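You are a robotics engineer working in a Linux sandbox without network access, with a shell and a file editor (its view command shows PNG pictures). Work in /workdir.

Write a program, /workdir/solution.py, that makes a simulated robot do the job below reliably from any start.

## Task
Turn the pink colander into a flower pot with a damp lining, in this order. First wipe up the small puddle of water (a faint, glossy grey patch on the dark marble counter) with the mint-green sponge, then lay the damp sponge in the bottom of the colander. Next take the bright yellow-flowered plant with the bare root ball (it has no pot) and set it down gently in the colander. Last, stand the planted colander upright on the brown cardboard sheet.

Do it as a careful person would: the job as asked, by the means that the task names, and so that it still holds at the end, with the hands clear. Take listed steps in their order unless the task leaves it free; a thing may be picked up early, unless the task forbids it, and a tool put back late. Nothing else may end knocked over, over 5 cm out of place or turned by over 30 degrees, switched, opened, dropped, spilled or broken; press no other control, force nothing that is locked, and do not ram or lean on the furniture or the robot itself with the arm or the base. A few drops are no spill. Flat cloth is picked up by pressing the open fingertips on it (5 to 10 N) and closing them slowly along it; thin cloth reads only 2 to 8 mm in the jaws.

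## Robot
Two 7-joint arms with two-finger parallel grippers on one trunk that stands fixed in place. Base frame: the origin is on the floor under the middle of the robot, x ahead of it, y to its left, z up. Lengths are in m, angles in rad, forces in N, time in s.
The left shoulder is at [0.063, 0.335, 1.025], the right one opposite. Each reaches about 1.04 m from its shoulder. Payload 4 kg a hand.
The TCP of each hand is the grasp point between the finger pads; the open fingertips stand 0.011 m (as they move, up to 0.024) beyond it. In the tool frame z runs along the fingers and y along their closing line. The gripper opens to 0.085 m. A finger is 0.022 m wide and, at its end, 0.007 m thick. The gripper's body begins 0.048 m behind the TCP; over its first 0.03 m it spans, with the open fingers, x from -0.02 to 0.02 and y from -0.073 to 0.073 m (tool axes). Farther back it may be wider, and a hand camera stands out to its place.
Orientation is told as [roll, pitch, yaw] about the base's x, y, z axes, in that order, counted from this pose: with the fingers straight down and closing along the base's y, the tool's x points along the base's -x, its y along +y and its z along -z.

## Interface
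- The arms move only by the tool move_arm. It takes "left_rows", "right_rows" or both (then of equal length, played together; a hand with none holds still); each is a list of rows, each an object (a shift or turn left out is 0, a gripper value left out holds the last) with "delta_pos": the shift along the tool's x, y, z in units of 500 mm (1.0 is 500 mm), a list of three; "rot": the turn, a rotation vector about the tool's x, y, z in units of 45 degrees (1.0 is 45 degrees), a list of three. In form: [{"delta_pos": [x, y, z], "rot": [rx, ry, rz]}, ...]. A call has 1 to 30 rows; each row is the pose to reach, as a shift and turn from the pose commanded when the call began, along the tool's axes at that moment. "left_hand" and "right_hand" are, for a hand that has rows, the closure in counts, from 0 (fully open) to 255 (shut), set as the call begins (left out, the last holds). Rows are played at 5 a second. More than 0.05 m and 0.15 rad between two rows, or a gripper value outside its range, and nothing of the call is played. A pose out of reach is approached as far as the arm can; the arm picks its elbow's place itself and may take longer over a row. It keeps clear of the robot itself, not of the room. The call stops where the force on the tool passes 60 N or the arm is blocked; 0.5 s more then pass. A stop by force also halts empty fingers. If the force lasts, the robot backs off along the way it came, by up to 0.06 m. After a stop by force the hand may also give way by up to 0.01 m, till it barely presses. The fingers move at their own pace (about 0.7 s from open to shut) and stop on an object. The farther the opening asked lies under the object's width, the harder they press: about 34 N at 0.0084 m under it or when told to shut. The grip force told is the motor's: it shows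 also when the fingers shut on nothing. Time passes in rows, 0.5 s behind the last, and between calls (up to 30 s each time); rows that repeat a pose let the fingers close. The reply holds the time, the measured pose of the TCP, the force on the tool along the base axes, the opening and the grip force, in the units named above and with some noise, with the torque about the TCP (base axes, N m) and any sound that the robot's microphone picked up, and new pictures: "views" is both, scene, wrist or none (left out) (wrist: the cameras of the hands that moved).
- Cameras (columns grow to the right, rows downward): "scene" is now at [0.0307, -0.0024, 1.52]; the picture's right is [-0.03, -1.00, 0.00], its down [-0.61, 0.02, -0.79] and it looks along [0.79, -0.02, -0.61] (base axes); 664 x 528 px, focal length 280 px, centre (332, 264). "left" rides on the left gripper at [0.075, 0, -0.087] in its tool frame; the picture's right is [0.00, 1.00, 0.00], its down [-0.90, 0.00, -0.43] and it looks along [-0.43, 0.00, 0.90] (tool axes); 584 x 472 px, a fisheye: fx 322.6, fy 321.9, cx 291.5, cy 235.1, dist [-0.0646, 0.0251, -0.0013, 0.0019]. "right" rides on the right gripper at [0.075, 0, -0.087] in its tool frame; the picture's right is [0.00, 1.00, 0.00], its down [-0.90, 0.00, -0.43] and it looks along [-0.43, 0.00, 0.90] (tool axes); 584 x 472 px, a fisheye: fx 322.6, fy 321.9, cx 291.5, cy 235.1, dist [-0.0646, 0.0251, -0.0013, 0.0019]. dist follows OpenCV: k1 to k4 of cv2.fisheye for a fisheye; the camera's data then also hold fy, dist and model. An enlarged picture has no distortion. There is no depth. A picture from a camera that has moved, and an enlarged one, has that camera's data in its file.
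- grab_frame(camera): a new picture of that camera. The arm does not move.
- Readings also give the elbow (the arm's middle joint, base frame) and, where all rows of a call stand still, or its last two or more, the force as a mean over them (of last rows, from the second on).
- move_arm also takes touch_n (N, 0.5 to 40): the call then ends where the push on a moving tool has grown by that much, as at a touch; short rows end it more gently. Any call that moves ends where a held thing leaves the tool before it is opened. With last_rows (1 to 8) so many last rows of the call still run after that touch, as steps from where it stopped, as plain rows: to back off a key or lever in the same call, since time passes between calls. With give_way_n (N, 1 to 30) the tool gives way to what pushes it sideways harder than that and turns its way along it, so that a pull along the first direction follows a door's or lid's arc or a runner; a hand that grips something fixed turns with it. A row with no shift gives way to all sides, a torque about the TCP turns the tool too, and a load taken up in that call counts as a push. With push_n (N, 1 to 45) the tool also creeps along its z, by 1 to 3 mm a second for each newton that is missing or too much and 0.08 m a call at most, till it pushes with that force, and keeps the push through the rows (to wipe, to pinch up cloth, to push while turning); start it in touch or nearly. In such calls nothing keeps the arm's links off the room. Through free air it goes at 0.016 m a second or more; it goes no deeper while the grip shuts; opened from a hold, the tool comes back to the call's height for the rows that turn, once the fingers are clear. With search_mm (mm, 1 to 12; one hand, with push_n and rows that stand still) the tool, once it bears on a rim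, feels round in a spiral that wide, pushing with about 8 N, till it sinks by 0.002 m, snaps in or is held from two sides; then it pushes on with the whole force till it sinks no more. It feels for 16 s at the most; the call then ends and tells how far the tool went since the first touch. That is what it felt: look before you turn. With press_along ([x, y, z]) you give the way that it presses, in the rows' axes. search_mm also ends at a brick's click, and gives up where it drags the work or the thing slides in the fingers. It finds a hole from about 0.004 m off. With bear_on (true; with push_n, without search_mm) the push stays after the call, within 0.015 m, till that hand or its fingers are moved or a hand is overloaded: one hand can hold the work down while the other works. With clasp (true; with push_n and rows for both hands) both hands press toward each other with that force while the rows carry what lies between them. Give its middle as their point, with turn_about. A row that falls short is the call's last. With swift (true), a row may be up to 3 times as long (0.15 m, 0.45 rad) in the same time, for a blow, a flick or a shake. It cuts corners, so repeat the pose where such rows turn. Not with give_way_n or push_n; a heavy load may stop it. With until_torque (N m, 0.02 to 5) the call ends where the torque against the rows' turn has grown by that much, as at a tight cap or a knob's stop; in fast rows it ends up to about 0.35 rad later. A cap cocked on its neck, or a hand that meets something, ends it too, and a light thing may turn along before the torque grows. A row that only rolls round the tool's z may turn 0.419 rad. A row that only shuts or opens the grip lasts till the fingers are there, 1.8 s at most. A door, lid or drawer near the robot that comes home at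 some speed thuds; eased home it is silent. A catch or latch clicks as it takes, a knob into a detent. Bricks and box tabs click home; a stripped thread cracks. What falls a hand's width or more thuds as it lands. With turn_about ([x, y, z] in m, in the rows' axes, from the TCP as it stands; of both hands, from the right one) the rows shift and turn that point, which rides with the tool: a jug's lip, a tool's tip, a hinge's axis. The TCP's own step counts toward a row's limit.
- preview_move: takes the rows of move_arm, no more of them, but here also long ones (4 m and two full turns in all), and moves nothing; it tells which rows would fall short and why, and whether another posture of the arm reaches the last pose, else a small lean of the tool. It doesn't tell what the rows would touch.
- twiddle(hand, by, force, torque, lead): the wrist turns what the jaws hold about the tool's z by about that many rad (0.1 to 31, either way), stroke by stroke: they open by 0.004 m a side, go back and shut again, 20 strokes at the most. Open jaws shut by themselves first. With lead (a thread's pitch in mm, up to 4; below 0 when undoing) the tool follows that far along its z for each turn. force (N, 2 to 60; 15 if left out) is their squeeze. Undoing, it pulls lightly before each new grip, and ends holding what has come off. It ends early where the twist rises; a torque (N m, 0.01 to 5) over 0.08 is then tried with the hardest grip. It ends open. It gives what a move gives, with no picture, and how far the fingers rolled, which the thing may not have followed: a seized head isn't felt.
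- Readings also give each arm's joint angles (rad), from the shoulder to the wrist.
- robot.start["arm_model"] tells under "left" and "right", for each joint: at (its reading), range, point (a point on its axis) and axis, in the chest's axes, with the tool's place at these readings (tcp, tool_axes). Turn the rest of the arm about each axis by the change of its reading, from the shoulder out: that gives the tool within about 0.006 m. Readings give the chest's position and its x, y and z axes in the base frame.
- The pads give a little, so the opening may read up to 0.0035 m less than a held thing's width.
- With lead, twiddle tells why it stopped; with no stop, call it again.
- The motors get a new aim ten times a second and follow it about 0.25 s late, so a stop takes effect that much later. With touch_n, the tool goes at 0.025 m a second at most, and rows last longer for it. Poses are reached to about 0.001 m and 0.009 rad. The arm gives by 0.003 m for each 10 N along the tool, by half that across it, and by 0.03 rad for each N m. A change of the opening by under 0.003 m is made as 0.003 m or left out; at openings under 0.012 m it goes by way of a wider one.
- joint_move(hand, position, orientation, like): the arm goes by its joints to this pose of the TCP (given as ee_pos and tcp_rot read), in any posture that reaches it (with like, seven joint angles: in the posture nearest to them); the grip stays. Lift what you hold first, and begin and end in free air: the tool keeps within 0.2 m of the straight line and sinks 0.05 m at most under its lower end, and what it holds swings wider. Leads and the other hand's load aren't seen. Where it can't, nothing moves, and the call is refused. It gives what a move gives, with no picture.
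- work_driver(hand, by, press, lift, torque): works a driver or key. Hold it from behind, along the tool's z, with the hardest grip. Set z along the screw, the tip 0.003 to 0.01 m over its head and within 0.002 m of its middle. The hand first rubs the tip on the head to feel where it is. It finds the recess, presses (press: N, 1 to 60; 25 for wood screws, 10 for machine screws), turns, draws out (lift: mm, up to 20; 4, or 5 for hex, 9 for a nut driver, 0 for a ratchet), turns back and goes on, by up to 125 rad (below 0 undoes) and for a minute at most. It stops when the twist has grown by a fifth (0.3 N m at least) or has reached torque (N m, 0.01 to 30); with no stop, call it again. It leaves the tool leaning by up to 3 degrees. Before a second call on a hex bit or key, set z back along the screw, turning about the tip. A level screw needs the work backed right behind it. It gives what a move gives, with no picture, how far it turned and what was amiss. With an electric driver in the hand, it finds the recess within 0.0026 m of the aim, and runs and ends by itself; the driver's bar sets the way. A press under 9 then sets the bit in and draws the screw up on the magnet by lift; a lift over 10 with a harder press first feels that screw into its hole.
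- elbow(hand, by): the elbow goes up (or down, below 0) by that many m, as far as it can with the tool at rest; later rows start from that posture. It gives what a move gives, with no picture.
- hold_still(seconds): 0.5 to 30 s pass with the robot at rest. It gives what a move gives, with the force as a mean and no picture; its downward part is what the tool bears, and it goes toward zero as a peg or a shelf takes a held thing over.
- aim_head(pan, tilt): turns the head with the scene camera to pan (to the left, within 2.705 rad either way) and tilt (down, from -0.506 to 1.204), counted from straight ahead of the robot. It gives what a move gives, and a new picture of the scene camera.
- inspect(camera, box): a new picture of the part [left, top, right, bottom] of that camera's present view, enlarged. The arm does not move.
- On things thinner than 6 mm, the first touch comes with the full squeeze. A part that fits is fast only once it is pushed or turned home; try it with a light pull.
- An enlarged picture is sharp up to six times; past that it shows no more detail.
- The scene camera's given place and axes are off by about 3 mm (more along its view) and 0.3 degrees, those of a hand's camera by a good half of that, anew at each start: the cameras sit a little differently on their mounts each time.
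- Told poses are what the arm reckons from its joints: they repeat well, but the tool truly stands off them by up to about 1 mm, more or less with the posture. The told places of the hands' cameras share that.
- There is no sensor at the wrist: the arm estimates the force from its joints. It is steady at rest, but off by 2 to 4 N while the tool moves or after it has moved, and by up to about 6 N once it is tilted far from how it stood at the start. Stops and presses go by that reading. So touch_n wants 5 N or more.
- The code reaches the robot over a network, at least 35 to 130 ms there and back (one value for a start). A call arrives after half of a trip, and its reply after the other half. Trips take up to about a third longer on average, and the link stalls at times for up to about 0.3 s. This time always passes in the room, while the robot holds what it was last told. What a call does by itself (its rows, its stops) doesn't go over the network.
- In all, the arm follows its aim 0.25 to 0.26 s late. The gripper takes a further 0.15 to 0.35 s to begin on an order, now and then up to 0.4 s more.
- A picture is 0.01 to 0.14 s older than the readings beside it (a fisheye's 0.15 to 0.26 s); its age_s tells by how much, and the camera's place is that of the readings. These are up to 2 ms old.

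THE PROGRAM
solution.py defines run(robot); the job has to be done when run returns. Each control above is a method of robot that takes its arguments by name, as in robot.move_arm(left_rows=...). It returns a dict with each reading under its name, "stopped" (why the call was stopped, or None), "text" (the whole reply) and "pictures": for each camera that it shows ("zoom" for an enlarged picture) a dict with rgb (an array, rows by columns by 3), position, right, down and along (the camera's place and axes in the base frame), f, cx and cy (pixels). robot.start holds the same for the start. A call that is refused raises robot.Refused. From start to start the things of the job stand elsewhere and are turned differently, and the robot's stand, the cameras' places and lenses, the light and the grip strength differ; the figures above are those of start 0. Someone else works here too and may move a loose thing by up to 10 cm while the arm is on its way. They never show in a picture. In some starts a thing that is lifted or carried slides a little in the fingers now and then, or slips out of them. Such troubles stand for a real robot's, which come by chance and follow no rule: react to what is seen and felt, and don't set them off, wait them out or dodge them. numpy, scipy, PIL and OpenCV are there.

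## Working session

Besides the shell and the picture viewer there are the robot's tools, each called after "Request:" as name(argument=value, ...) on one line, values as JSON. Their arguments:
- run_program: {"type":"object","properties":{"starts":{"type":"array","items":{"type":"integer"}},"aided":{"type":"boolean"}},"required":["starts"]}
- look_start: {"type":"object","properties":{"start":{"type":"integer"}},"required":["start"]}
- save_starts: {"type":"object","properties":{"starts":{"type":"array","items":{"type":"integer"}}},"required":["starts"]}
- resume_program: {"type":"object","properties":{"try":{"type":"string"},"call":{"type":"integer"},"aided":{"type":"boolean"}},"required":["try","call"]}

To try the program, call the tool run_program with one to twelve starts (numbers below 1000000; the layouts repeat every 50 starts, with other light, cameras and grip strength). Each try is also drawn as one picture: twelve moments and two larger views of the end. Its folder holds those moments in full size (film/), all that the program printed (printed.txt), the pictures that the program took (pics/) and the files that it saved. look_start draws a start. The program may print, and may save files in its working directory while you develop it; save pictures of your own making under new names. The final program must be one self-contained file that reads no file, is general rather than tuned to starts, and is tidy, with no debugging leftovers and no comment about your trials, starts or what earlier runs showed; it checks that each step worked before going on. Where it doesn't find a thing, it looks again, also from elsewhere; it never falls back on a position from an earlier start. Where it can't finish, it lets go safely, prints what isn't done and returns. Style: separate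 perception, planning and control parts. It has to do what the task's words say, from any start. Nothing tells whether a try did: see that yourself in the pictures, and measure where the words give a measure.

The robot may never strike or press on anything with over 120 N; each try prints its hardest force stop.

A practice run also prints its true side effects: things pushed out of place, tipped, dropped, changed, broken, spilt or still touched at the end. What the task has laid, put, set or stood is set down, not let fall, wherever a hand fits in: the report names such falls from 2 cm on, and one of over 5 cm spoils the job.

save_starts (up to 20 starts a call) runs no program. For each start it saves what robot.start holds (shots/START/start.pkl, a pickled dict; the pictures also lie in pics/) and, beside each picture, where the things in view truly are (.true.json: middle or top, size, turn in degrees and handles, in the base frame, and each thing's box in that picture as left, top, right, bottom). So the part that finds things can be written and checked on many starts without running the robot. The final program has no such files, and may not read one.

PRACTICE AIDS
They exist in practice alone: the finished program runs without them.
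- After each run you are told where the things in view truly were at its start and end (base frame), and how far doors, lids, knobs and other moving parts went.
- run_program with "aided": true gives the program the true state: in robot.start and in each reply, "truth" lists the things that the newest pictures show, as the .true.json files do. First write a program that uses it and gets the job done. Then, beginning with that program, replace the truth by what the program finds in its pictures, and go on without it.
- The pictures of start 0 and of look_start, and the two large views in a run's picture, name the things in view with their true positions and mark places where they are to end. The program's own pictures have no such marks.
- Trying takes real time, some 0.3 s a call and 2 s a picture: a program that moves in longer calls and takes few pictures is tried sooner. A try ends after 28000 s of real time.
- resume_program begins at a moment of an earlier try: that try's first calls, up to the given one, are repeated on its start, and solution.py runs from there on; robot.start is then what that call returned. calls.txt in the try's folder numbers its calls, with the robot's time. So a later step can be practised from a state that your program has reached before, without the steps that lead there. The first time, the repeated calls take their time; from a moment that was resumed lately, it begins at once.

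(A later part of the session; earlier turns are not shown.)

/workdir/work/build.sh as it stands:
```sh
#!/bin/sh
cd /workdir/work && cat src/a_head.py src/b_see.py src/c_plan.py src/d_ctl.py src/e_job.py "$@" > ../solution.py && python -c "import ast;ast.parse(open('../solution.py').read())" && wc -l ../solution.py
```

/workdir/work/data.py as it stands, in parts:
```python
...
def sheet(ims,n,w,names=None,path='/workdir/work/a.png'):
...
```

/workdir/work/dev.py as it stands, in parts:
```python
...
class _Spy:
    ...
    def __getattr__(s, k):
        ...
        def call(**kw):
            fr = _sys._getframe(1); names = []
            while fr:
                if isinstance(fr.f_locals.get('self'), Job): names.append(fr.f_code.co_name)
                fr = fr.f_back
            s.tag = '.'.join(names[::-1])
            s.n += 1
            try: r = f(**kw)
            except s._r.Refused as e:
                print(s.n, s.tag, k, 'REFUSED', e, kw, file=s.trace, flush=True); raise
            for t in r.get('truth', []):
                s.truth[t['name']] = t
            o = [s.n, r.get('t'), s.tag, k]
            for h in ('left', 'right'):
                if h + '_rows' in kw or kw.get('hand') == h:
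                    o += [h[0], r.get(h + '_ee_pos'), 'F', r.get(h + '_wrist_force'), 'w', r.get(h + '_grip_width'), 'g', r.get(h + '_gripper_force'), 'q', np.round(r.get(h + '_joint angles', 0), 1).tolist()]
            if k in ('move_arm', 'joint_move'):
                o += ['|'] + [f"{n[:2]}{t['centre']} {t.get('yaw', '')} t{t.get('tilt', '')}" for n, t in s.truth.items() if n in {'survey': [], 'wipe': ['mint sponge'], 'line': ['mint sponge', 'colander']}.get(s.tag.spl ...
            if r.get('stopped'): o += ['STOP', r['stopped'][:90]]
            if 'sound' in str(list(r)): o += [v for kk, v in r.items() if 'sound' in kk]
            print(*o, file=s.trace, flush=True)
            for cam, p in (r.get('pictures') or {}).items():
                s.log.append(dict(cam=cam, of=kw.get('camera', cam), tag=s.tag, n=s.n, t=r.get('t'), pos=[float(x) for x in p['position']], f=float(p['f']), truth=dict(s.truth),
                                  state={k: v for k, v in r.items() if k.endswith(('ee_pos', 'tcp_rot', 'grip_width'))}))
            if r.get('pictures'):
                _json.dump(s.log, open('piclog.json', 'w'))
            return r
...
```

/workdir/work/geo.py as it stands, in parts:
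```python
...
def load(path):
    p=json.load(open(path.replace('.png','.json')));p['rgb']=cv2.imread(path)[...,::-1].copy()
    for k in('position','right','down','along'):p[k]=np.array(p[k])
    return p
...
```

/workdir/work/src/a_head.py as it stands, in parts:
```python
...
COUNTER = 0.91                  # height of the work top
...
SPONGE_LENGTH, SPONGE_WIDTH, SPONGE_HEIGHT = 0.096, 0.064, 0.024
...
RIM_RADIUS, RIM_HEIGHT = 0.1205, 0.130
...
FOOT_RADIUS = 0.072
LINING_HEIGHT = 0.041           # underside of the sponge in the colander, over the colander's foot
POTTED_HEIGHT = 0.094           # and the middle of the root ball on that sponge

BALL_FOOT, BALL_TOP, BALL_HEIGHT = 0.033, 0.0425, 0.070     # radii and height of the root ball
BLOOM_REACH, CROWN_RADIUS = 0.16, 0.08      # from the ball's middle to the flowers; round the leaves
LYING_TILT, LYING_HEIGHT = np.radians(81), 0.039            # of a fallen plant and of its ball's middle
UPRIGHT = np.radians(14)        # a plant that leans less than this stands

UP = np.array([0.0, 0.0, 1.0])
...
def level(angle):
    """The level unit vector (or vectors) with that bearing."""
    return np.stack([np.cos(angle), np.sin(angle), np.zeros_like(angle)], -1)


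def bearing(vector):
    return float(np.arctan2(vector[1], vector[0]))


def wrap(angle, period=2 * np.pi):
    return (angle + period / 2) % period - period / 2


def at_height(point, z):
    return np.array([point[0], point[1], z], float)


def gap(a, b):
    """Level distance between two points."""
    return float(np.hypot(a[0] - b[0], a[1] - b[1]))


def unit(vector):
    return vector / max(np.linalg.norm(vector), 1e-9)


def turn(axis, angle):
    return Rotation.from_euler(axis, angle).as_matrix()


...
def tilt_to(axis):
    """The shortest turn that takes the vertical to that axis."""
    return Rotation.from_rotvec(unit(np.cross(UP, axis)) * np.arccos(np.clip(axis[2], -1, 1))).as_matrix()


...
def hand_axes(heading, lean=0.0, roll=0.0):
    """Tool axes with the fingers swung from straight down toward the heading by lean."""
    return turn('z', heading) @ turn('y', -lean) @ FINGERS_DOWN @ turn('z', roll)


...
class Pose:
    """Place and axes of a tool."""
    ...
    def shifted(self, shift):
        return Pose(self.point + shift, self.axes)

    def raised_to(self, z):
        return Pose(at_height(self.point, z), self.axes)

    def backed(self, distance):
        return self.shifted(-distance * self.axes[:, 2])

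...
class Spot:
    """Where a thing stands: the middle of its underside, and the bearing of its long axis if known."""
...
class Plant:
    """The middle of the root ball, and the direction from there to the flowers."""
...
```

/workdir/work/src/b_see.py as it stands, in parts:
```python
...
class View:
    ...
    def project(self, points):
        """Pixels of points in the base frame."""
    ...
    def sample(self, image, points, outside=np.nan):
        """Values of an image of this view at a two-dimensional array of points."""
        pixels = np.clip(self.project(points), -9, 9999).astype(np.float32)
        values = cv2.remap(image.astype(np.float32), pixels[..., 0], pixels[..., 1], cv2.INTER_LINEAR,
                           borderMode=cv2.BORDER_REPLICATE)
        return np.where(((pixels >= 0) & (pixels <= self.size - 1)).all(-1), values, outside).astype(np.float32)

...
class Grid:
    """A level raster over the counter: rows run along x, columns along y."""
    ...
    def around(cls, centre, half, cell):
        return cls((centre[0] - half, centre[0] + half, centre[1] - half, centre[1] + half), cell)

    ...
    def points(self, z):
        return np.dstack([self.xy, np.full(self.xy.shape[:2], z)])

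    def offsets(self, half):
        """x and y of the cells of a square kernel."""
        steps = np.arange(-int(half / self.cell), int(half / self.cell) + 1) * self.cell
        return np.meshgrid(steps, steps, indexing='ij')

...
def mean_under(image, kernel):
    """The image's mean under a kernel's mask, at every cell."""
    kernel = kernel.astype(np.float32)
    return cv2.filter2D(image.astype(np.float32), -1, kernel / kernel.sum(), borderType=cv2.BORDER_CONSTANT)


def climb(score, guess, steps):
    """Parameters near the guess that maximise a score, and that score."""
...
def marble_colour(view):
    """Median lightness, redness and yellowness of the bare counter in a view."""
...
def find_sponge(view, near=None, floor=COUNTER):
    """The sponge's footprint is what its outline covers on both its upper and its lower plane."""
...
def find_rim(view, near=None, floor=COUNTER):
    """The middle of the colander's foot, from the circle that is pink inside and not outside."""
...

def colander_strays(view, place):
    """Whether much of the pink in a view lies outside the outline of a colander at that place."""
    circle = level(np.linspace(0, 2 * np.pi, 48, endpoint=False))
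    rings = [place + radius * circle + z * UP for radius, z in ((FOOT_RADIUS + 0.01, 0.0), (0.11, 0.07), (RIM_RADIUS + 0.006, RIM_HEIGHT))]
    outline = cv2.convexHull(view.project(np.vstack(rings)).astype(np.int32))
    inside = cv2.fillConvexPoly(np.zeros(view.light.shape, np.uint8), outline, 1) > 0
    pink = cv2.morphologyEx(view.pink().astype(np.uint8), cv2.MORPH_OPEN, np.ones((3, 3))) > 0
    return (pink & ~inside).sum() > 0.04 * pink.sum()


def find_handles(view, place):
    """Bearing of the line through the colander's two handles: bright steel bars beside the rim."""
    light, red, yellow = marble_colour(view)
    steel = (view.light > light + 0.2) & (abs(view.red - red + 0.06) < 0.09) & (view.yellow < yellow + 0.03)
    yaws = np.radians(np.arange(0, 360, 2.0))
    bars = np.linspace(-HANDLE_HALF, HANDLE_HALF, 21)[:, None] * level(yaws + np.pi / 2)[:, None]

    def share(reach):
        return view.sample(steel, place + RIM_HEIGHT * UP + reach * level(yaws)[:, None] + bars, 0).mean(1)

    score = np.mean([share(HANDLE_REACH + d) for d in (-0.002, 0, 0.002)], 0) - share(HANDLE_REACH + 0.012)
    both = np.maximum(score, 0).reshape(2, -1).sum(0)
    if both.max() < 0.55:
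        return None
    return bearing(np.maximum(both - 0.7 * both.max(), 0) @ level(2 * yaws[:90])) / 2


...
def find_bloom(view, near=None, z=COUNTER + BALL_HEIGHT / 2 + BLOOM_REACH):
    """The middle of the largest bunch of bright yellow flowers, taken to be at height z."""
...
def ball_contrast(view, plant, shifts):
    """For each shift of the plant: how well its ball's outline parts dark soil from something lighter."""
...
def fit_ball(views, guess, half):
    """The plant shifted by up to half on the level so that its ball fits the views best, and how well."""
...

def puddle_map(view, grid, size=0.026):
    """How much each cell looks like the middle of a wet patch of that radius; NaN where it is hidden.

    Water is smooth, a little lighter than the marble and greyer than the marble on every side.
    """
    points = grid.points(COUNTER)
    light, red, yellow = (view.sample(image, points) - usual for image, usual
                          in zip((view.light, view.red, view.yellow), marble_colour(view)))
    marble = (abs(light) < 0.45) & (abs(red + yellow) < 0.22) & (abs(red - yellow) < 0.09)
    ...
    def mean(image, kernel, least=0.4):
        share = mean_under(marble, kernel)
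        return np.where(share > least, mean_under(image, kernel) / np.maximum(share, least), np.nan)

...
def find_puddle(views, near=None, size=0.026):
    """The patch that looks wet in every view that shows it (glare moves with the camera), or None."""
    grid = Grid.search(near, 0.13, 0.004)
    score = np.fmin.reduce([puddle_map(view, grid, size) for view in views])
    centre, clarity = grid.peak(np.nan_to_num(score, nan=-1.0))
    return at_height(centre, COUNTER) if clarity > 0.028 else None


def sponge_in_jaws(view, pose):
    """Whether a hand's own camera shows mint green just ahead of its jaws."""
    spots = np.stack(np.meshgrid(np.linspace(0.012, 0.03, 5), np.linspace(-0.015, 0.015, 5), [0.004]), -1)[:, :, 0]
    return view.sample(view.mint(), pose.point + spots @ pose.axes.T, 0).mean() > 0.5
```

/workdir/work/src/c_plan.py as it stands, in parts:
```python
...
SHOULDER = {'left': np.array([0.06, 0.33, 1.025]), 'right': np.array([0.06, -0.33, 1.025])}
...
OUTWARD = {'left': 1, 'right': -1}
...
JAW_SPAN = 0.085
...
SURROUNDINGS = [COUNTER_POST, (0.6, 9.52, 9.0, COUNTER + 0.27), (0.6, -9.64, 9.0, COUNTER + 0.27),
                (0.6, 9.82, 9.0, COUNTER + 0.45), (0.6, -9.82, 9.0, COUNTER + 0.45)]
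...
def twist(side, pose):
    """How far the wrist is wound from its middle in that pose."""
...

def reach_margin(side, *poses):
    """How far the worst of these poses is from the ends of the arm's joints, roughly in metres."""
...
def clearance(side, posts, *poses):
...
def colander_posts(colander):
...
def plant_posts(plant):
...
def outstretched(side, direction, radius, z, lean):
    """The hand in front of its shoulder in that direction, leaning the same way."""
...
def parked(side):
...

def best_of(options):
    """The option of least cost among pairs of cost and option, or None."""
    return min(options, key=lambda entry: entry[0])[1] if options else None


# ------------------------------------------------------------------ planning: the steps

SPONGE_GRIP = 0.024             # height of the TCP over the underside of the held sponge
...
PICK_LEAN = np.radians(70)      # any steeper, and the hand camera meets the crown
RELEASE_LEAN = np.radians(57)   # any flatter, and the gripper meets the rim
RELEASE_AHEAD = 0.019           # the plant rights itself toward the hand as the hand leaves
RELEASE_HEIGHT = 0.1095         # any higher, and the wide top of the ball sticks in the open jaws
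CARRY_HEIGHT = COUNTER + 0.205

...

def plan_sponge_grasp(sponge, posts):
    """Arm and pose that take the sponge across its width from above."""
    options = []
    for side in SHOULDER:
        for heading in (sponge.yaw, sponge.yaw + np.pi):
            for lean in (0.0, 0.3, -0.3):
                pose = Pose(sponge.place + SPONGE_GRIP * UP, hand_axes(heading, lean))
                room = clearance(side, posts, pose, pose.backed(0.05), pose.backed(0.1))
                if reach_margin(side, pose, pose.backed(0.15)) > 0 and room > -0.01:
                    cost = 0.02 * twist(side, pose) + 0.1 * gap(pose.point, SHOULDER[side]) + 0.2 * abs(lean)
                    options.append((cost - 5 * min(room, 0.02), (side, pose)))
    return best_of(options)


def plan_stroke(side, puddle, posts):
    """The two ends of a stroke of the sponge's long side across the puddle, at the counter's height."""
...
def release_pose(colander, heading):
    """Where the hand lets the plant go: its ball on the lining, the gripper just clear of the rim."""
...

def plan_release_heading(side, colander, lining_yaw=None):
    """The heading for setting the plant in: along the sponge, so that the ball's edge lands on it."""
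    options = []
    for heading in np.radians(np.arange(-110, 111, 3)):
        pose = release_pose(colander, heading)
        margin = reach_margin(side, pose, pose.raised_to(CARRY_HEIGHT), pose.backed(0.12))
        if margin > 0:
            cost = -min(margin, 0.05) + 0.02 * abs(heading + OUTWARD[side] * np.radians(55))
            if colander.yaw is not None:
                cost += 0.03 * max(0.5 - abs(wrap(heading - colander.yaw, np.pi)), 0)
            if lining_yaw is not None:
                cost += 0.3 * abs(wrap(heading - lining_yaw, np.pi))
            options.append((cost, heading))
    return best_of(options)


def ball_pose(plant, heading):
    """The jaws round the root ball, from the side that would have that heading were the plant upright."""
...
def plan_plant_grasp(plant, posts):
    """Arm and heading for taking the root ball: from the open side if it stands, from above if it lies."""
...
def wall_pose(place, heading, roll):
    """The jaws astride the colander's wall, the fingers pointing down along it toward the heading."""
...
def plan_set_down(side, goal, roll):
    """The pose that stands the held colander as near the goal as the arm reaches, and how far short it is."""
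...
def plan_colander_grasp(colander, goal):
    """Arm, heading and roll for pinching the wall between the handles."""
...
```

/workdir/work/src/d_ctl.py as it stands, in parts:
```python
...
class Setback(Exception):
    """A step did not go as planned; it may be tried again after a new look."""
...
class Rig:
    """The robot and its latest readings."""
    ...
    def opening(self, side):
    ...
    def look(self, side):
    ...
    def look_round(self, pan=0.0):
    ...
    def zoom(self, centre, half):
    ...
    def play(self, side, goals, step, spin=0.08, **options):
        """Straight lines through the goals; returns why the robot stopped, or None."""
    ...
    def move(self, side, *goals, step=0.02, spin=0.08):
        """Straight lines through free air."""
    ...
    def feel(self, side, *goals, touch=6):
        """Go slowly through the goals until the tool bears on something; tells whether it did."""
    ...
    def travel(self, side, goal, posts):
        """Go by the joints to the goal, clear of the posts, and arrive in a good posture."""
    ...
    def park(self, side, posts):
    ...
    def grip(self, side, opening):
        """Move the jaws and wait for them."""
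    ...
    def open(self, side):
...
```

View /workdir/work/a.png

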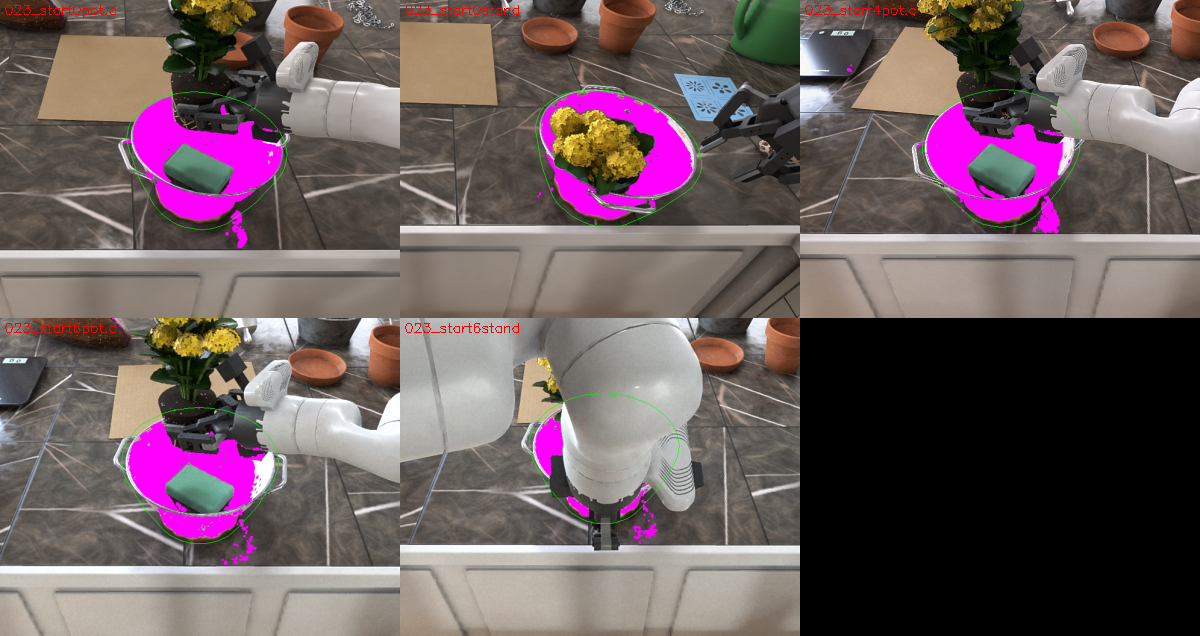

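```bash
cd /workdir/work && cp -r src src_023 && python - <<'E'
import re
def sub(f,a,b):
    s=open('src/'+f).read(); assert s.count(a)==1,(f,a,s.count(a)); open('src/'+f,'w').write(s.replace(a,b))
def between(f,a,b,new):
    s=open('src/'+f).read(); i=s.index(a); j=s.index(b,i) if b else len(s); open('src/'+f,'w').write(s[:i]+new+s[j:])
sub('a_head.py',"POTTED_HEIGHT = 0.094           # and the middle of the root ball on that sponge","BED_HEIGHT = 0.059              # and its top, once the plant weighs on it")
sub('a_head.py',"LYING_TILT, LYING_HEIGHT = np.radians(81), 0.039            # of a fallen plant and of its ball's middle\n","")
sub('a_head.py',"UPRIGHT = np.radians(14) ","UPRIGHT = np.radians(13) ")
between('b_see.py','def colander_strays','def find_handles','''def colander_strays(view, place):
    """Whether much of the pink in a view lies outside the outline of a colander at that place."""
    circle = level(np.linspace(0, 2 * np.pi, 48, endpoint=False))
    profile = ((FOOT_RADIUS + 0.01, 0.0), (0.11, 0.07), (RIM_RADIUS + 0.006, RIM_HEIGHT))
    outline = cv2.convexHull(view.project(np.vstack([place + r * circle + z * UP for r, z in profile])).astype(np.int32))
    inside = cv2.fillConvexPoly(np.zeros(view.light.shape, np.uint8), outline, 1) > 0
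    pink = cv2.morphologyEx(view.pink().astype(np.uint8), cv2.MORPH_OPEN, np.ones((3, 3))) > 0
    if not pink.any():
        return True
    pink &= view.light > np.percentile(view.light[pink], 75) - 0.55         # not its dim mirror image
    return (pink & ~inside).sum() > 0.03 * pink.sum()


''')
sub('b_see.py','def puddle_map','''def crossing(origins, points):
    """The point nearest to the rays from these origins through these points."""
    across = [np.eye(3) - np.outer(ray, ray) for ray in map(unit, np.subtract(points, origins))]
    return np.linalg.solve(sum(across), sum(plane @ origin for plane, origin in zip(across, origins)))


def resting_plant(xy, lean, colander):
    """The plant whose ball rests at xy, on the counter or the lining; lean is its tilt as a level vector."""
    tilt = np.linalg.norm(lean)
    rise = BALL_HEIGHT / 2 * np.cos(tilt)
    floor = colander[2] + BED_HEIGHT if gap(xy, colander) < 0.1 else COUNTER
    z = floor + max(BALL_FOOT * np.sin(tilt) + rise, BALL_TOP * np.sin(tilt) - rise)
    return Plant(at_height(xy, z), at_height(np.sin(tilt) * unit(lean), np.cos(tilt)))


def find_plant(views, near, colander):
    """The plant in any pose, or None: its flowers where the views agree, then the ball that goes with them."""
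    sightings = [find_bloom(view, near, near[2]) for view in views]
    if any(point is None for point in sightings):
        return None
    bloom = crossing([view.origin for view in views], sightings)

    def fit(plant, shifts):
        apart = np.linalg.norm(plant.ball + BLOOM_REACH * plant.axis + shifts - bloom, axis=-1)
        return np.mean([ball_contrast(view, plant, shifts) for view in views], 0) - 60 * apart ** 2

    shifts = Grid.around((0, 0), 0.025, 0.005).points(0.0).reshape(-1, 3)
    guesses = []
    for tilt, count in zip(np.radians([0, 18, 38, 58, 81]), (1, 8, 14, 20, 24)):
        for lean in tilt * level(np.linspace(0, 2 * np.pi, count, endpoint=False))[:, :2]:
            plant = resting_plant(bloom[:2] - BLOOM_REACH * np.sin(tilt) * unit(lean), lean, colander)
            if abs(plant.ball[2] + BLOOM_REACH * np.cos(tilt) - bloom[2]) < 0.04:
                scores = fit(plant, shifts)
                guesses.append((-scores.max(), np.append((plant.ball + shifts[scores.argmax()])[:2], lean)))
    if not guesses:
        return None
    pose, score = climb(lambda v: fit(resting_plant(v[:2], v[2:], colander), np.zeros((1, 3)))[0],
                        best_of(guesses), [0.004, 0.004, 0.1, 0.1])
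    print('   plant', pose.round(3), round(score, 2), bloom.round(3)) #DEV
    return resting_plant(pose[:2], pose[2:], colander) if score > 0.2 else None


def bare_places(view):
    """Places in the near half of the work area where nothing stands or lies."""
    light, red, yellow = marble_colour(view)
    grey = (abs(view.red - red) < 0.12) & (abs(view.yellow - yellow) < 0.1) & (abs(view.light - light) < 0.6)
    grid = Grid((0.40, 0.82, -0.5, 0.46), 0.01)
    share = mean_under(view.sample(grey, grid.points(COUNTER), 0), np.hypot(*grid.offsets(0.08)) < 0.08)
    return grid.points(COUNTER)[::4, ::4][share[::4, ::4] > 0.75]


def puddle_map''')
between('c_plan.py','def best_of','# ------------------------------------------------------------------ planning: the steps','')
sub('a_head.py','def turn(axis','''def best_of(options):
    """The option of least cost among pairs of cost and option, or None."""
    return min(options, key=lambda entry: entry[0])[1] if options else None


def turn(axis''')
between('c_plan.py','RELEASE_LEAN =','CARRY_HEIGHT','''RELEASE_LEAN = np.radians(60)   # any flatter, and the gripper meets the rim
RELEASE_AHEAD = 0.025           # the plant rights itself toward the hand as the hand leaves
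RELEASE_HEIGHT = 0.1115         # any higher, and the wide top of the ball sticks in the open jaws
LINING_AHEAD = 0.008            # so that the far edge of the ball lands on the sponge
''')
sub('c_plan.py','def plan_release_heading','''def drawn_out(release):
    """Where the open jaws are clear of the ball: drawn back on the level, and steeper for the rim's sake."""
    heading = bearing(release.axes[:, 2])
    return Pose(release.point - 0.022 * level(heading), hand_axes(heading, RELEASE_LEAN - np.radians(6)))


def plan_release_heading''')
sub('c_plan.py',"pose.backed(0.12))\n        if margin > 0:\n            cost = -min(margin, 0.05)","drawn_out(pose).backed(0.13))\n        if margin > 0:\n            cost = -min(margin, 0.05)")
sub('c_plan.py','def plan_sponge_grasp','''def plan_lookout(target, eye):
    """Arm and pose, high over the counter, that see the target from another side than that eye does."""
    options = []
    for side in SHOULDER:
        for heading in np.radians(np.arange(-90, 91, 10)):
            pose = Pose(at_height(target - 0.3 * level(heading), 1.28), hand_axes(heading, np.radians(55)))
            if reach_margin(side, pose) > 0.02 and clearance(side, SURROUNDINGS, pose) > 0.05:
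                apart = abs(wrap(heading - bearing(target - eye)))
                options.append((gap(pose.point, parked(side).point) - min(apart, 1.1), (side, pose)))
    return best_of(options)


def plan_sponge_grasp''')
E
cat > src/e_job.py <<'E'

# ------------------------------------------------------------------ the job

ATTEMPTS = 6
SPONGE_SQUEEZE, BALL_SQUEEZE = 0.052, 0.070     # openings asked of the jaws


@dataclass
class Load:
    """The hand that holds something, the pose that puts it down again, and how high it is carried."""
    side: str
    origin: Pose
    height: float


class Job:
    """The steps of the job. Each looks before it acts, checks what it did, and raises Setback otherwise."""

    def __init__(self, robot):
        self.rig = Rig(robot)
        self.load = None
        self.puddle = self.colander = self.plant = self.sheet = None
        self.dry = False
        self.lining_yaw = None          # of the sponge, once it lies in the colander
        self.head_error = np.zeros(3)   # of the scene camera at the colander, as a hand's camera shows it

    def next_step(self):
        """Look at the counter and tell which step is due; None once the job is done."""
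        self.survey()
        if not self.dry:
            return self.wipe
        if self.lining_yaw is None:
            return self.line
        self.locate_plant()
        if self.plant.tilt > UPRIGHT:
            return self.raise_plant
        if gap(self.plant.ball, self.colander.place) > RIM_RADIUS:
            return self.pot
        self.sheet = self.search('cardboard sheet', find_sheet)
        return self.stand if gap(self.sheet.place, self.colander.place) > 0.05 else None

    # ---- looking

    def posts(self):
        return (colander_posts(self.colander) if self.colander else []) + (plant_posts(self.plant) if self.plant else [])

    def free_hands(self):
        return [side for side in SHOULDER if self.load is None or side != self.load.side]

    def views(self):
        """Ever more views of the counter: from the head, then from the free hands."""
        for pan in (0.0, 0.45, -0.45):
            yield self.rig.look_round(pan)
        for side in self.free_hands():
            for direction in (0.0, -0.7 * OUTWARD[side]):
                self.rig.travel(side, outstretched(side, direction, 0.5, 1.27, 0.75), self.posts())
                view = self.rig.look(side)
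                self.rig.park(side, self.posts())
                yield view

    def search(self, name, finder):
        for view in self.views():
            found = finder(view)
            if found is not None:
                return found
        raise Setback(f'the {name} was not found')

    def survey(self):
        """Clear the view, and find the colander and the plant, which the arms have to go round."""
        for side in self.free_hands():
            self.rig.park(side, self.posts())
            self.rig.open(side)
        floor = self.colander.place[2] if self.colander else COUNTER
        rough = self.search('colander', lambda view: find_rim(view, floor=floor))
        view = self.rig.zoom(rough + 0.1 * UP, 0.18)
        place = find_rim(view, rough, floor)
        place = rough if place is None else place
        self.colander = Spot(place - self.head_error, find_handles(view, place))
        bloom = find_bloom(self.rig.overview)
        self.plant = None if bloom is None else Plant(bloom - BLOOM_REACH * UP, UP)

    def watch_counter(self, side, point):
        """Two views of a place on the counter, from the head and from that hand."""
        heading = bearing(point - SHOULDER[side]) - 0.35 * OUTWARD[side]
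        lookout = Pose(point - 0.2 * level(heading) + 0.17 * UP, hand_axes(heading, np.radians(45)))
        self.rig.travel(side, lookout, self.posts())
        return [self.rig.zoom(point, 0.17), self.rig.look(side)]

    # ---- the sponge

    def locate_sponge(self, view, near=None):
        """The sponge on the counter or in the colander."""
        inside = find_sponge(view, self.colander.place, COUNTER + LINING_HEIGHT)
        if inside is not None and gap(inside.place, self.colander.place) < 0.07:
            return inside
        return find_sponge(view, near)

    def take_sponge(self):
        rig = self.rig
        sponge = self.search('sponge', self.locate_sponge)
        inside = sponge.place[2] > COUNTER
        plan = plan_sponge_grasp(sponge, [] if inside else self.posts())
        if plan is None:
            raise Setback('no hand can get at the sponge')
        side, grasp = plan
        rig.travel(side, grasp.backed(0.15), self.posts())
        for height in (0.06, 0.03):
            seen = self.locate_sponge(rig.look(side), sponge.place)
            if seen is None or gap(seen.place, sponge.place) > 0.025:
                raise Setback('the sponge is no longer where it was seen')
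            grasp = Pose(seen.place + SPONGE_GRIP * UP, turn('z', wrap(seen.yaw - sponge.yaw, np.pi)) @ grasp.axes)
            sponge = seen
            rig.move(side, grasp.backed(height), step=0.018)
        if rig.feel(side, grasp) and rig.pose(side).point[2] > grasp.point[2] + 0.008:
            raise Setback('the fingers landed on the sponge')
        self.load = Load(side, grasp, grasp.point[2] + 0.14)
        rig.grip(side, SPONGE_SQUEEZE)
        rig.move(side, grasp.shifted((0.14 if inside else 0.04) * UP), step=0.014)
        self.check_sponge()

    def check_sponge(self):
        side = self.load.side
        if not sponge_in_jaws(self.rig.look(side), self.rig.pose(side)):
            self.load = None
            raise Setback('the sponge is not in the hand')

    def wipe(self):
        rig = self.rig
        if self.puddle is None:
            rough = self.search('puddle', lambda view: find_puddle([view]))
            side = min(SHOULDER, key=lambda arm: gap(SHOULDER[arm], rough))
            self.puddle = find_puddle(self.watch_counter(side, rough), rough)
            if self.puddle is None:
                raise Setback('what looked like the puddle does not look wet from nearby')
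            rig.park(side, self.posts())
        if self.load is None:
            self.take_sponge()
        side = self.load.side
        ends = plan_stroke(side, self.puddle, self.posts())
        if ends is None:
            raise Setback('there is no room to wipe')
        across = 0.012 * ends[0].axes[:, 0]
        corners = [ends[0].shifted(across), ends[1].shifted(across), ends[1].shifted(-across), ends[0].shifted(-across)]
        rig.travel(side, corners[0].shifted(0.06 * UP), self.posts())
        rig.move(side, corners[0].shifted(0.025 * UP))
        self.check_sponge()
        if not rig.feel(side, corners[0].shifted(-0.008 * UP), touch=5):
            raise Setback('the sponge did not meet the counter')
        z = rig.pose(side).point[2]
        stopped = rig.play(side, [corner.raised_to(z) for corner in corners[1:]], 0.012, push_n=5)
        if stopped:
            raise Setback(stopped)
        rig.move(side, rig.pose(side).shifted(0.06 * UP), step=0.015)
        self.check_sponge()
        self.puddle = find_puddle(self.watch_counter(side, self.puddle), self.puddle, size=0.014)
        self.dry = self.puddle is None

    def line(self):
        rig = self.rig
        if self.load is None:
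            self.take_sponge()
        side = self.load.side
        heading = plan_release_heading('right', self.colander)
        if heading is None:
            raise Setback('the colander is out of reach')
        above = min((Pose(self.colander.place + 0.2 * UP, hand_axes(heading + half)) for half in (0, np.pi)),
                    key=lambda pose: twist(side, pose))
        rig.travel(side, above, self.posts())
        self.check_sponge()
        place = find_rim(rig.look(side), self.colander.place)
        if place is None or gap(place, self.colander.place) > 0.022:
            raise Setback('the colander has been moved')
        self.head_error = self.head_error + self.colander.place - place
        self.colander.place = place
        middle = place + LINING_AHEAD * level(heading)
        down = Pose(middle + (LINING_HEIGHT + SPONGE_GRIP) * UP, above.axes)
        rig.move(side, down.shifted(0.09 * UP), down.shifted(0.02 * UP), step=0.015)
        rig.feel(side, down.shifted(-0.012 * UP), touch=5)
        rig.grip(side, SPONGE_WIDTH + 0.012)
        self.load = None
        rig.move(side, down.shifted(0.04 * UP), down.shifted(0.135 * UP), step=0.02)
        lining = find_sponge(rig.look(side), place, COUNTER + LINING_HEIGHT)
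        if lining is None or gap(lining.place, middle) > 0.01 or abs(wrap(lining.yaw - heading, np.pi)) > 0.3:
            raise Setback('the sponge does not lie squarely in the bottom of the colander')
        self.lining_yaw = lining.yaw

    # ---- the plant

    def locate_plant(self):
        rig = self.rig
        near = self.search('plant', lambda view: find_bloom(view, z=COUNTER + 0.15))
        from_head = rig.zoom(near, 0.32)
        plan = plan_lookout(near, from_head.origin)
        if plan is None:
            raise Setback('no hand can get a look at the plant')
        side, lookout = plan
        rig.travel(side, lookout, self.posts())
        plant = find_plant([from_head, rig.look(side)], near, self.colander.place)
        rig.park(side, self.posts())
        if plant is None:
            raise Setback("the plant's root ball was not found")
        standing = plant.tilt < UPRIGHT and gap(plant.ball, self.colander.place) > RIM_RADIUS
        self.plant = resting_plant(plant.ball, np.zeros(2), self.colander.place) if standing else plant

    def take_plant(self):
        rig = self.rig
        plan = plan_plant_grasp(self.plant, colander_posts(self.colander))
        if plan is None:
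            raise Setback('no hand can get at the root ball')
        side, heading = plan
        rig.travel(side, ball_pose(self.plant, heading).backed(0.12).shifted(0.03 * UP), self.posts())
        for _ in range(2):
            plant, fit = fit_ball([rig.look(side)], self.plant, 0.024)
            if fit < 0.4:
                raise Setback('the plant is no longer where it was seen')
            self.plant, grasp = plant, ball_pose(plant, heading)
            low = grasp.shifted(-0.012 * plant.axis)
            rig.move(side, low.backed(0.065))
        rig.move(side, low.shifted(-0.04 * tilt_to(plant.axis) @ level(heading)), low, grasp, step=0.007)
        self.load, self.plant = Load(side, grasp, CARRY_HEIGHT), None
        rig.grip(side, BALL_SQUEEZE)
        rig.move(side, grasp.shifted(0.015 * UP), step=0.005)
        self.check_plant()
        rig.move(side, grasp.raised_to(CARRY_HEIGHT), step=0.016)
        self.check_plant()

    def check_plant(self):
        if self.rig.opening(self.load.side) < BALL_SQUEEZE + 0.003:
            self.load = None
            raise Setback('the plant is not in the hand')

    def raise_plant(self):
        raise Setback('not written')

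    def pot(self):
        rig = self.rig
        self.take_plant()
        side = self.load.side
        heading = plan_release_heading(side, self.colander, self.lining_yaw)
        if heading is None:
            raise Setback('the colander is out of reach')
        release = release_pose(self.colander, heading)
        rig.move(side, Pose(at_height(release.point, CARRY_HEIGHT), hand_axes(heading, PICK_LEAN)), step=0.022, spin=0.05)
        self.check_plant()
        seen = self.colander.place + self.head_error
        if colander_strays(rig.zoom(seen + 0.08 * UP, 0.27), seen):
            raise Setback('the colander has been moved')
        rig.move(side, release.shifted(0.06 * UP), release.shifted(0.016 * UP), step=0.01, spin=0.04)
        self.check_plant()
        rig.feel(side, release)
        rig.grip(side, JAW_SPAN)
        self.load, self.plant = None, resting_plant(self.colander.place, np.zeros(2), self.colander.place)
        clear = drawn_out(rig.pose(side))
        rig.move(side, clear, step=0.004, spin=0.02)
        rig.move(side, clear.backed(0.04), step=0.004)
        rig.move(side, clear.backed(0.13), step=0.012)
        rig.look(side) #DEV
        rig.move(side, clear.backed(0.13).shifted(0.1 * UP - 0.02 * level(heading)))

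    # ---- the colander

    def stand(self):
        rig = self.rig
        if self.colander.yaw is None:
            self.colander.yaw = bearing(self.colander.place - rig.overview.origin)
        plan = plan_colander_grasp(self.colander, self.sheet.place)
        if plan is None:
            raise Setback("no hand can get at the colander's wall")
        side, heading, roll = plan
        grasp = wall_pose(self.colander.place, heading, roll)
        rig.grip(side, 0.045)
        rig.travel(side, grasp.backed(0.12), self.posts())
        if colander_strays(rig.look(side), self.colander.place):
            raise Setback('the colander has been moved')
        rig.move(side, grasp.backed(0.06), step=0.015)
        if rig.feel(side, grasp):
            raise Setback("the fingers met the colander's rim")
        rig.grip(side, 0.0)
        rig.move(side, grasp.shifted(0.018 * UP), step=0.004)
        down, _ = plan_set_down(side, self.sheet.place, roll)
        rig.move(side, down.shifted(0.016 * UP), step=0.014, spin=0.04)
        rig.feel(side, down.shifted(-0.002 * UP), touch=9)
        rig.grip(side, 0.04)
        rig.move(side, rig.pose(side).backed(0.08), step=0.012)
        self.colander = Spot(self.sheet.place)
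        self.plant = resting_plant(self.sheet.place, np.zeros(2), self.sheet.place)

    def recover(self):
        rig = self.rig
        for side in SHOULDER:
            pose = rig.pose(side)
            if side not in self.free_hands():
                rig.play(side, [pose.raised_to(max(pose.point[2], CARRY_HEIGHT))], 0.015)
            elif pose.point[2] < CARRY_HEIGHT:
                rig.play(side, [pose.backed(0.1)], 0.015)


def run(robot):
    job = Job(robot)
    for _ in range(8):
        try:
            step = job.next_step()
            if step is None:
                print('done')
                return
            step()
        except Setback as setback:
            print(f'{setback}')
            return
E
python - <<'E'
s=open('/workdir/work/dev.py').read()
s=s.replace("fr = fr.f_back\n            s.tag = '.'.join(names[::-1])","fr = fr.f_back\n            s.tag = '.'.join(names[::-1]).replace('next_step.', '')")
open('/workdir/work/dev.py','w').write(s)
E
./build.sh dev.py
```

```text
1231 ../solution.py
```

Request:
run_program(starts=[0,1,2,4,5,6], aided=true)

```text
start 0: the program ran to its end; ended at 231 s after 110 calls; force stops 0; side effects: none; picture: runs/024_start0/film.png
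truly, at the start (base frame, m): mint sponge middle [0.55, -0.42, 0.922]; colander middle [0.539, -0.148, 0.976], turned -82.0 degrees; yellow kalanchoe middle [0.723, 0.355, 1.023], turned -126.0 degrees; spray card top [0.908, 0.007, 0.913], turned 177.0 degrees
truly, at the end (base frame, m): mint sponge middle [0.891, 0.023, 0.961]; colander middle [0.889, 0.017, 0.98], turned -80.0 degrees; yellow kalanchoe middle [0.891, -0.07, 1.056], turned -131.0 degrees; spray card top [0.908, 0.007, 0.913], turned 177.0 degrees; rain boot middle [0.28, -1.0, 1.096], turned -70.0 degrees; lid middle [0.51, -0.85, 1.087], turned 90.0 degrees; spray paint can middle [0.51, -0.85, 0.998], turned 90.0 degrees; cream kalanchoe middle [0.551, 0.648, 1.032], turned 90.0 degrees
truly, parts that move: plant mister trigger turns from 0 (shut) to 20 (open) degrees: -0 at the start, -0 to -0 on the way, -0 at the end
   plant [ 0.717  0.364 -0.004  0.001] 0.64 [0.719 0.346 1.106]
   plant [ 0.55  -0.128  0.111 -0.071] 0.6 [ 0.571 -0.143  1.167]
   plant [ 0.887 -0.005 -0.128 -0.916] 0.55 [ 0.865 -0.135  1.113]
not written
END min[0.891, 0.023, 0.961] tNone col[0.889, 0.017, 0.98] t0 yel[0.891, -0.07, 1.056] t52

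start 1: the program ran to its end; ended at 230 s after 113 calls; force stops 0; side effects: none; picture: runs/024_start1/film.png
truly, at the start (base frame, m): mint sponge middle [0.55, -0.37, 0.922]; colander middle [0.555, -0.087, 0.976], turned -172.0 degrees; yellow kalanchoe middle [0.505, 0.403, 1.023], turned -51.0 degrees; spray card top [0.921, 0.084, 0.913], turned -86.0 degrees
truly, at the end (base frame, m): mint sponge middle [0.916, 0.1, 0.962]; colander middle [0.914, 0.088, 0.98], turned -145.0 degrees; yellow kalanchoe middle [0.899, 0.027, 1.072], turned -24.0 degrees; spray card top [0.921, 0.084, 0.913], turned -86.0 degrees; rain boot middle [0.28, -0.95, 1.096], turned -70.0 degrees; lid middle [0.51, -0.8, 1.087], turned 90.0 degrees; spray paint can middle [0.51, -0.8, 0.998], turned 90.0 degrees; cream kalanchoe middle [0.551, 0.698, 1.032], turned 90.0 degrees
   plant [ 0.495  0.395 -0.017 -0.019] 0.55 [0.507 0.393 1.107]
   plant [ 0.569 -0.067  0.101  0.032] 0.69 [ 0.586 -0.066  1.176]
   plant [ 0.904  0.075 -0.137 -0.876] 0.54 [ 0.884 -0.034  1.137]
not written
END min[0.916, 0.1, 0.962] tNone col[0.914, 0.088, 0.98] t0 yel[0.899, 0.027, 1.072] t52

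start 2: the program ran to its end; ended at 229 s after 114 calls; force stops 0; side effects: none; picture: runs/024_start2/film.png
truly, at the start (base frame, m): mint sponge middle [0.5, -0.37, 0.922]; colander middle [0.442, -0.058, 0.976], turned -89.0 degrees; yellow kalanchoe middle [0.506, 0.363, 1.023], turned 27.0 degrees; spray card top [0.848, 0.17, 0.913], turned 84.0 degrees
truly, at the end (base frame, m): mint sponge middle [0.854, 0.177, 0.961]; colander middle [0.85, 0.172, 0.98], turned -92.0 degrees; yellow kalanchoe middle [0.834, 0.183, 1.084], turned 52.0 degrees; spray card top [0.848, 0.17, 0.913], turned 84.0 degrees; lid middle [0.46, -0.8, 1.087], turned 90.0 degrees; rain boot middle [0.23, -0.95, 1.096], turned -70.0 degrees; spray paint can middle [0.46, -0.8, 0.998], turned 90.0 degrees; cream kalanchoe middle [0.501, 0.698, 1.032], turned 90.0 degrees; orange mini rose middle [0.503, 0.818, 1.043], turned 90.0 degrees; nursery pot middle [0.514, 0.696, 0.958], turned 90.0 degrees
truly, parts that move: plant mister trigger turns from 0 (shut) to 20 (open) degrees: -0 at the start, -0 to -0 on the way, -0 at the end; kitchen scale tare button slides from 0 (shut) to 2 (open) mm: -0 at the start, -0 to -0 on the way, -0 at the end
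   plant [0.509 0.352 0.035 0.015] 0.38 [0.513 0.368 1.106]
   plant [ 0.442 -0.044 -0.11  -0.088] 0.59 [ 0.42  -0.051  1.172]
   plant [ 0.852  0.184 -0.157 -0.072] 0.74 [0.822 0.183 1.167]
done
END min[0.854, 0.177, 0.961] tNone col[0.85, 0.172, 0.98] t0 yel[0.834, 0.183, 1.084] t9

start 4: the program ran to its end; ended at 246 s after 122 calls; force stops 0; side effects: none; picture: runs/024_start4/film.png
truly, at the start (base frame, m): mint sponge middle [0.55, -0.37, 0.922]; colander middle [0.507, 0.029, 0.976], turned -81.0 degrees; yellow kalanchoe middle [0.482, 0.351, 1.023], turned -26.0 degrees; spray card top [0.89, 0.2, 0.913], turned 173.0 degrees
truly, at the end (base frame, m): mint sponge middle [0.896, 0.21, 0.961]; colander middle [0.891, 0.205, 0.98], turned -83.0 degrees; yellow kalanchoe middle [0.892, 0.223, 1.086], turned -4.0 degrees; spray card top [0.89, 0.2, 0.913], turned 173.0 degrees; rain boot middle [0.28, -0.95, 1.096], turned -70.0 degrees; lid middle [0.51, -0.8, 1.087], turned 90.0 degrees; spray paint can middle [0.51, -0.8, 0.998], turned 90.0 degrees; cream kalanchoe middle [0.551, 0.698, 1.032], turned 90.0 degrees
truly, parts that move: kitchen scale tare button slides from 0 (shut) to 2 (open) mm: -0 at the start, -0 to -0 on the way, -0 at the end; plant mister trigger turns from 0 (shut) to 20 (open) degrees: -0 at the start, -0 to -0 on the way, -0 at the end
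   plant [0.47  0.338 0.127 0.044] 0.57 [0.486 0.343 1.105]
   plant [ 0.517  0.043 -0.071 -0.048] 0.65 [0.506 0.038 1.175]
   plant [ 0.901  0.219 -0.14  -0.115] 0.61 [0.886 0.203 1.181]
done
END min[0.896, 0.21, 0.961] tNone col[0.891, 0.205, 0.98] t0 yel[0.892, 0.223, 1.086] t10

start 5: the program ran to its end; ended at 227 s after 114 calls; force stops 0; side effects: none; picture: runs/024_start5/film.png
truly, at the start (base frame, m): mint sponge middle [0.55, -0.42, 0.922]; colander middle [0.557, -0.184, 0.976], turned -3.0 degrees; yellow kalanchoe middle [0.595, 0.334, 1.023], turned 147.0 degrees; spray card top [0.87, -0.038, 0.913], turned 90.0 degrees
truly, at the end (base frame, m): mint sponge middle [0.886, -0.031, 0.961]; colander middle [0.881, -0.033, 0.98], turned -40.0 degrees; yellow kalanchoe middle [0.867, -0.041, 1.081], turned 115.0 degrees; spray card top [0.87, -0.038, 0.913], turned 90.0 degrees; rain boot middle [0.28, -1.0, 1.096], turned -70.0 degrees; lid middle [0.51, -0.85, 1.087], turned 90.0 degrees; spray paint can middle [0.51, -0.85, 0.998], turned 90.0 degrees; cream kalanchoe middle [0.551, 0.648, 1.032], turned 90.0 degrees
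truly, parts that move: plant mister trigger turns from 0 (shut) to 20 (open) degrees: -0 at the start, -0 to -0 on the way, -0 at the end
   plant [ 0.605  0.35   0.019 -0.048] 0.64 [0.596 0.339 1.099]
   plant [ 0.57  -0.166  0.105  0.076] 0.74 [ 0.571 -0.17   1.165]
   plant [ 0.89  -0.029 -0.166 -0.051] 0.68 [ 0.86  -0.031  1.174]
done
END min[0.886, -0.031, 0.961] tNone col[0.881, -0.033, 0.98] t0 yel[0.867, -0.041, 1.081] t9

start 6: the program ran to its end; ended at 186 s after 92 calls; force stops 0; side effects: none; picture: runs/024_start6/film.png
truly, at the start (base frame, m): mint sponge middle [0.55, -0.37, 0.922]; colander middle [0.534, -0.009, 0.976], turned 72.0 degrees; yellow kalanchoe middle [0.491, 0.309, 1.023], turned 142.0 degrees; spray card top [0.887, 0.015, 0.913], turned 94.0 degrees
truly, at the end (base frame, m): mint sponge middle [0.535, -0.005, 0.959]; colander middle [0.533, -0.01, 0.976], turned 72.0 degrees; yellow kalanchoe middle [0.548, -0.001, 1.087], turned 150.0 degrees; spray card top [0.887, 0.015, 0.913], turned 94.0 degrees; rain boot middle [0.28, -0.95, 1.096], turned -70.0 degrees; lid middle [0.51, -0.8, 1.087], turned 90.0 degrees; spray paint can middle [0.51, -0.8, 0.998], turned 90.0 degrees
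   plant [ 0.497  0.322  0.024 -0.02 ] 0.61 [0.482 0.316 1.098]
   plant [0.546 0.007 0.084 0.061] 0.6 [0.546 0.    1.168]
the colander has been moved
END min[0.535, -0.005, 0.959] tNone col[0.533, -0.01, 0.976] t0 yel[0.548, -0.001, 1.087] t7
```

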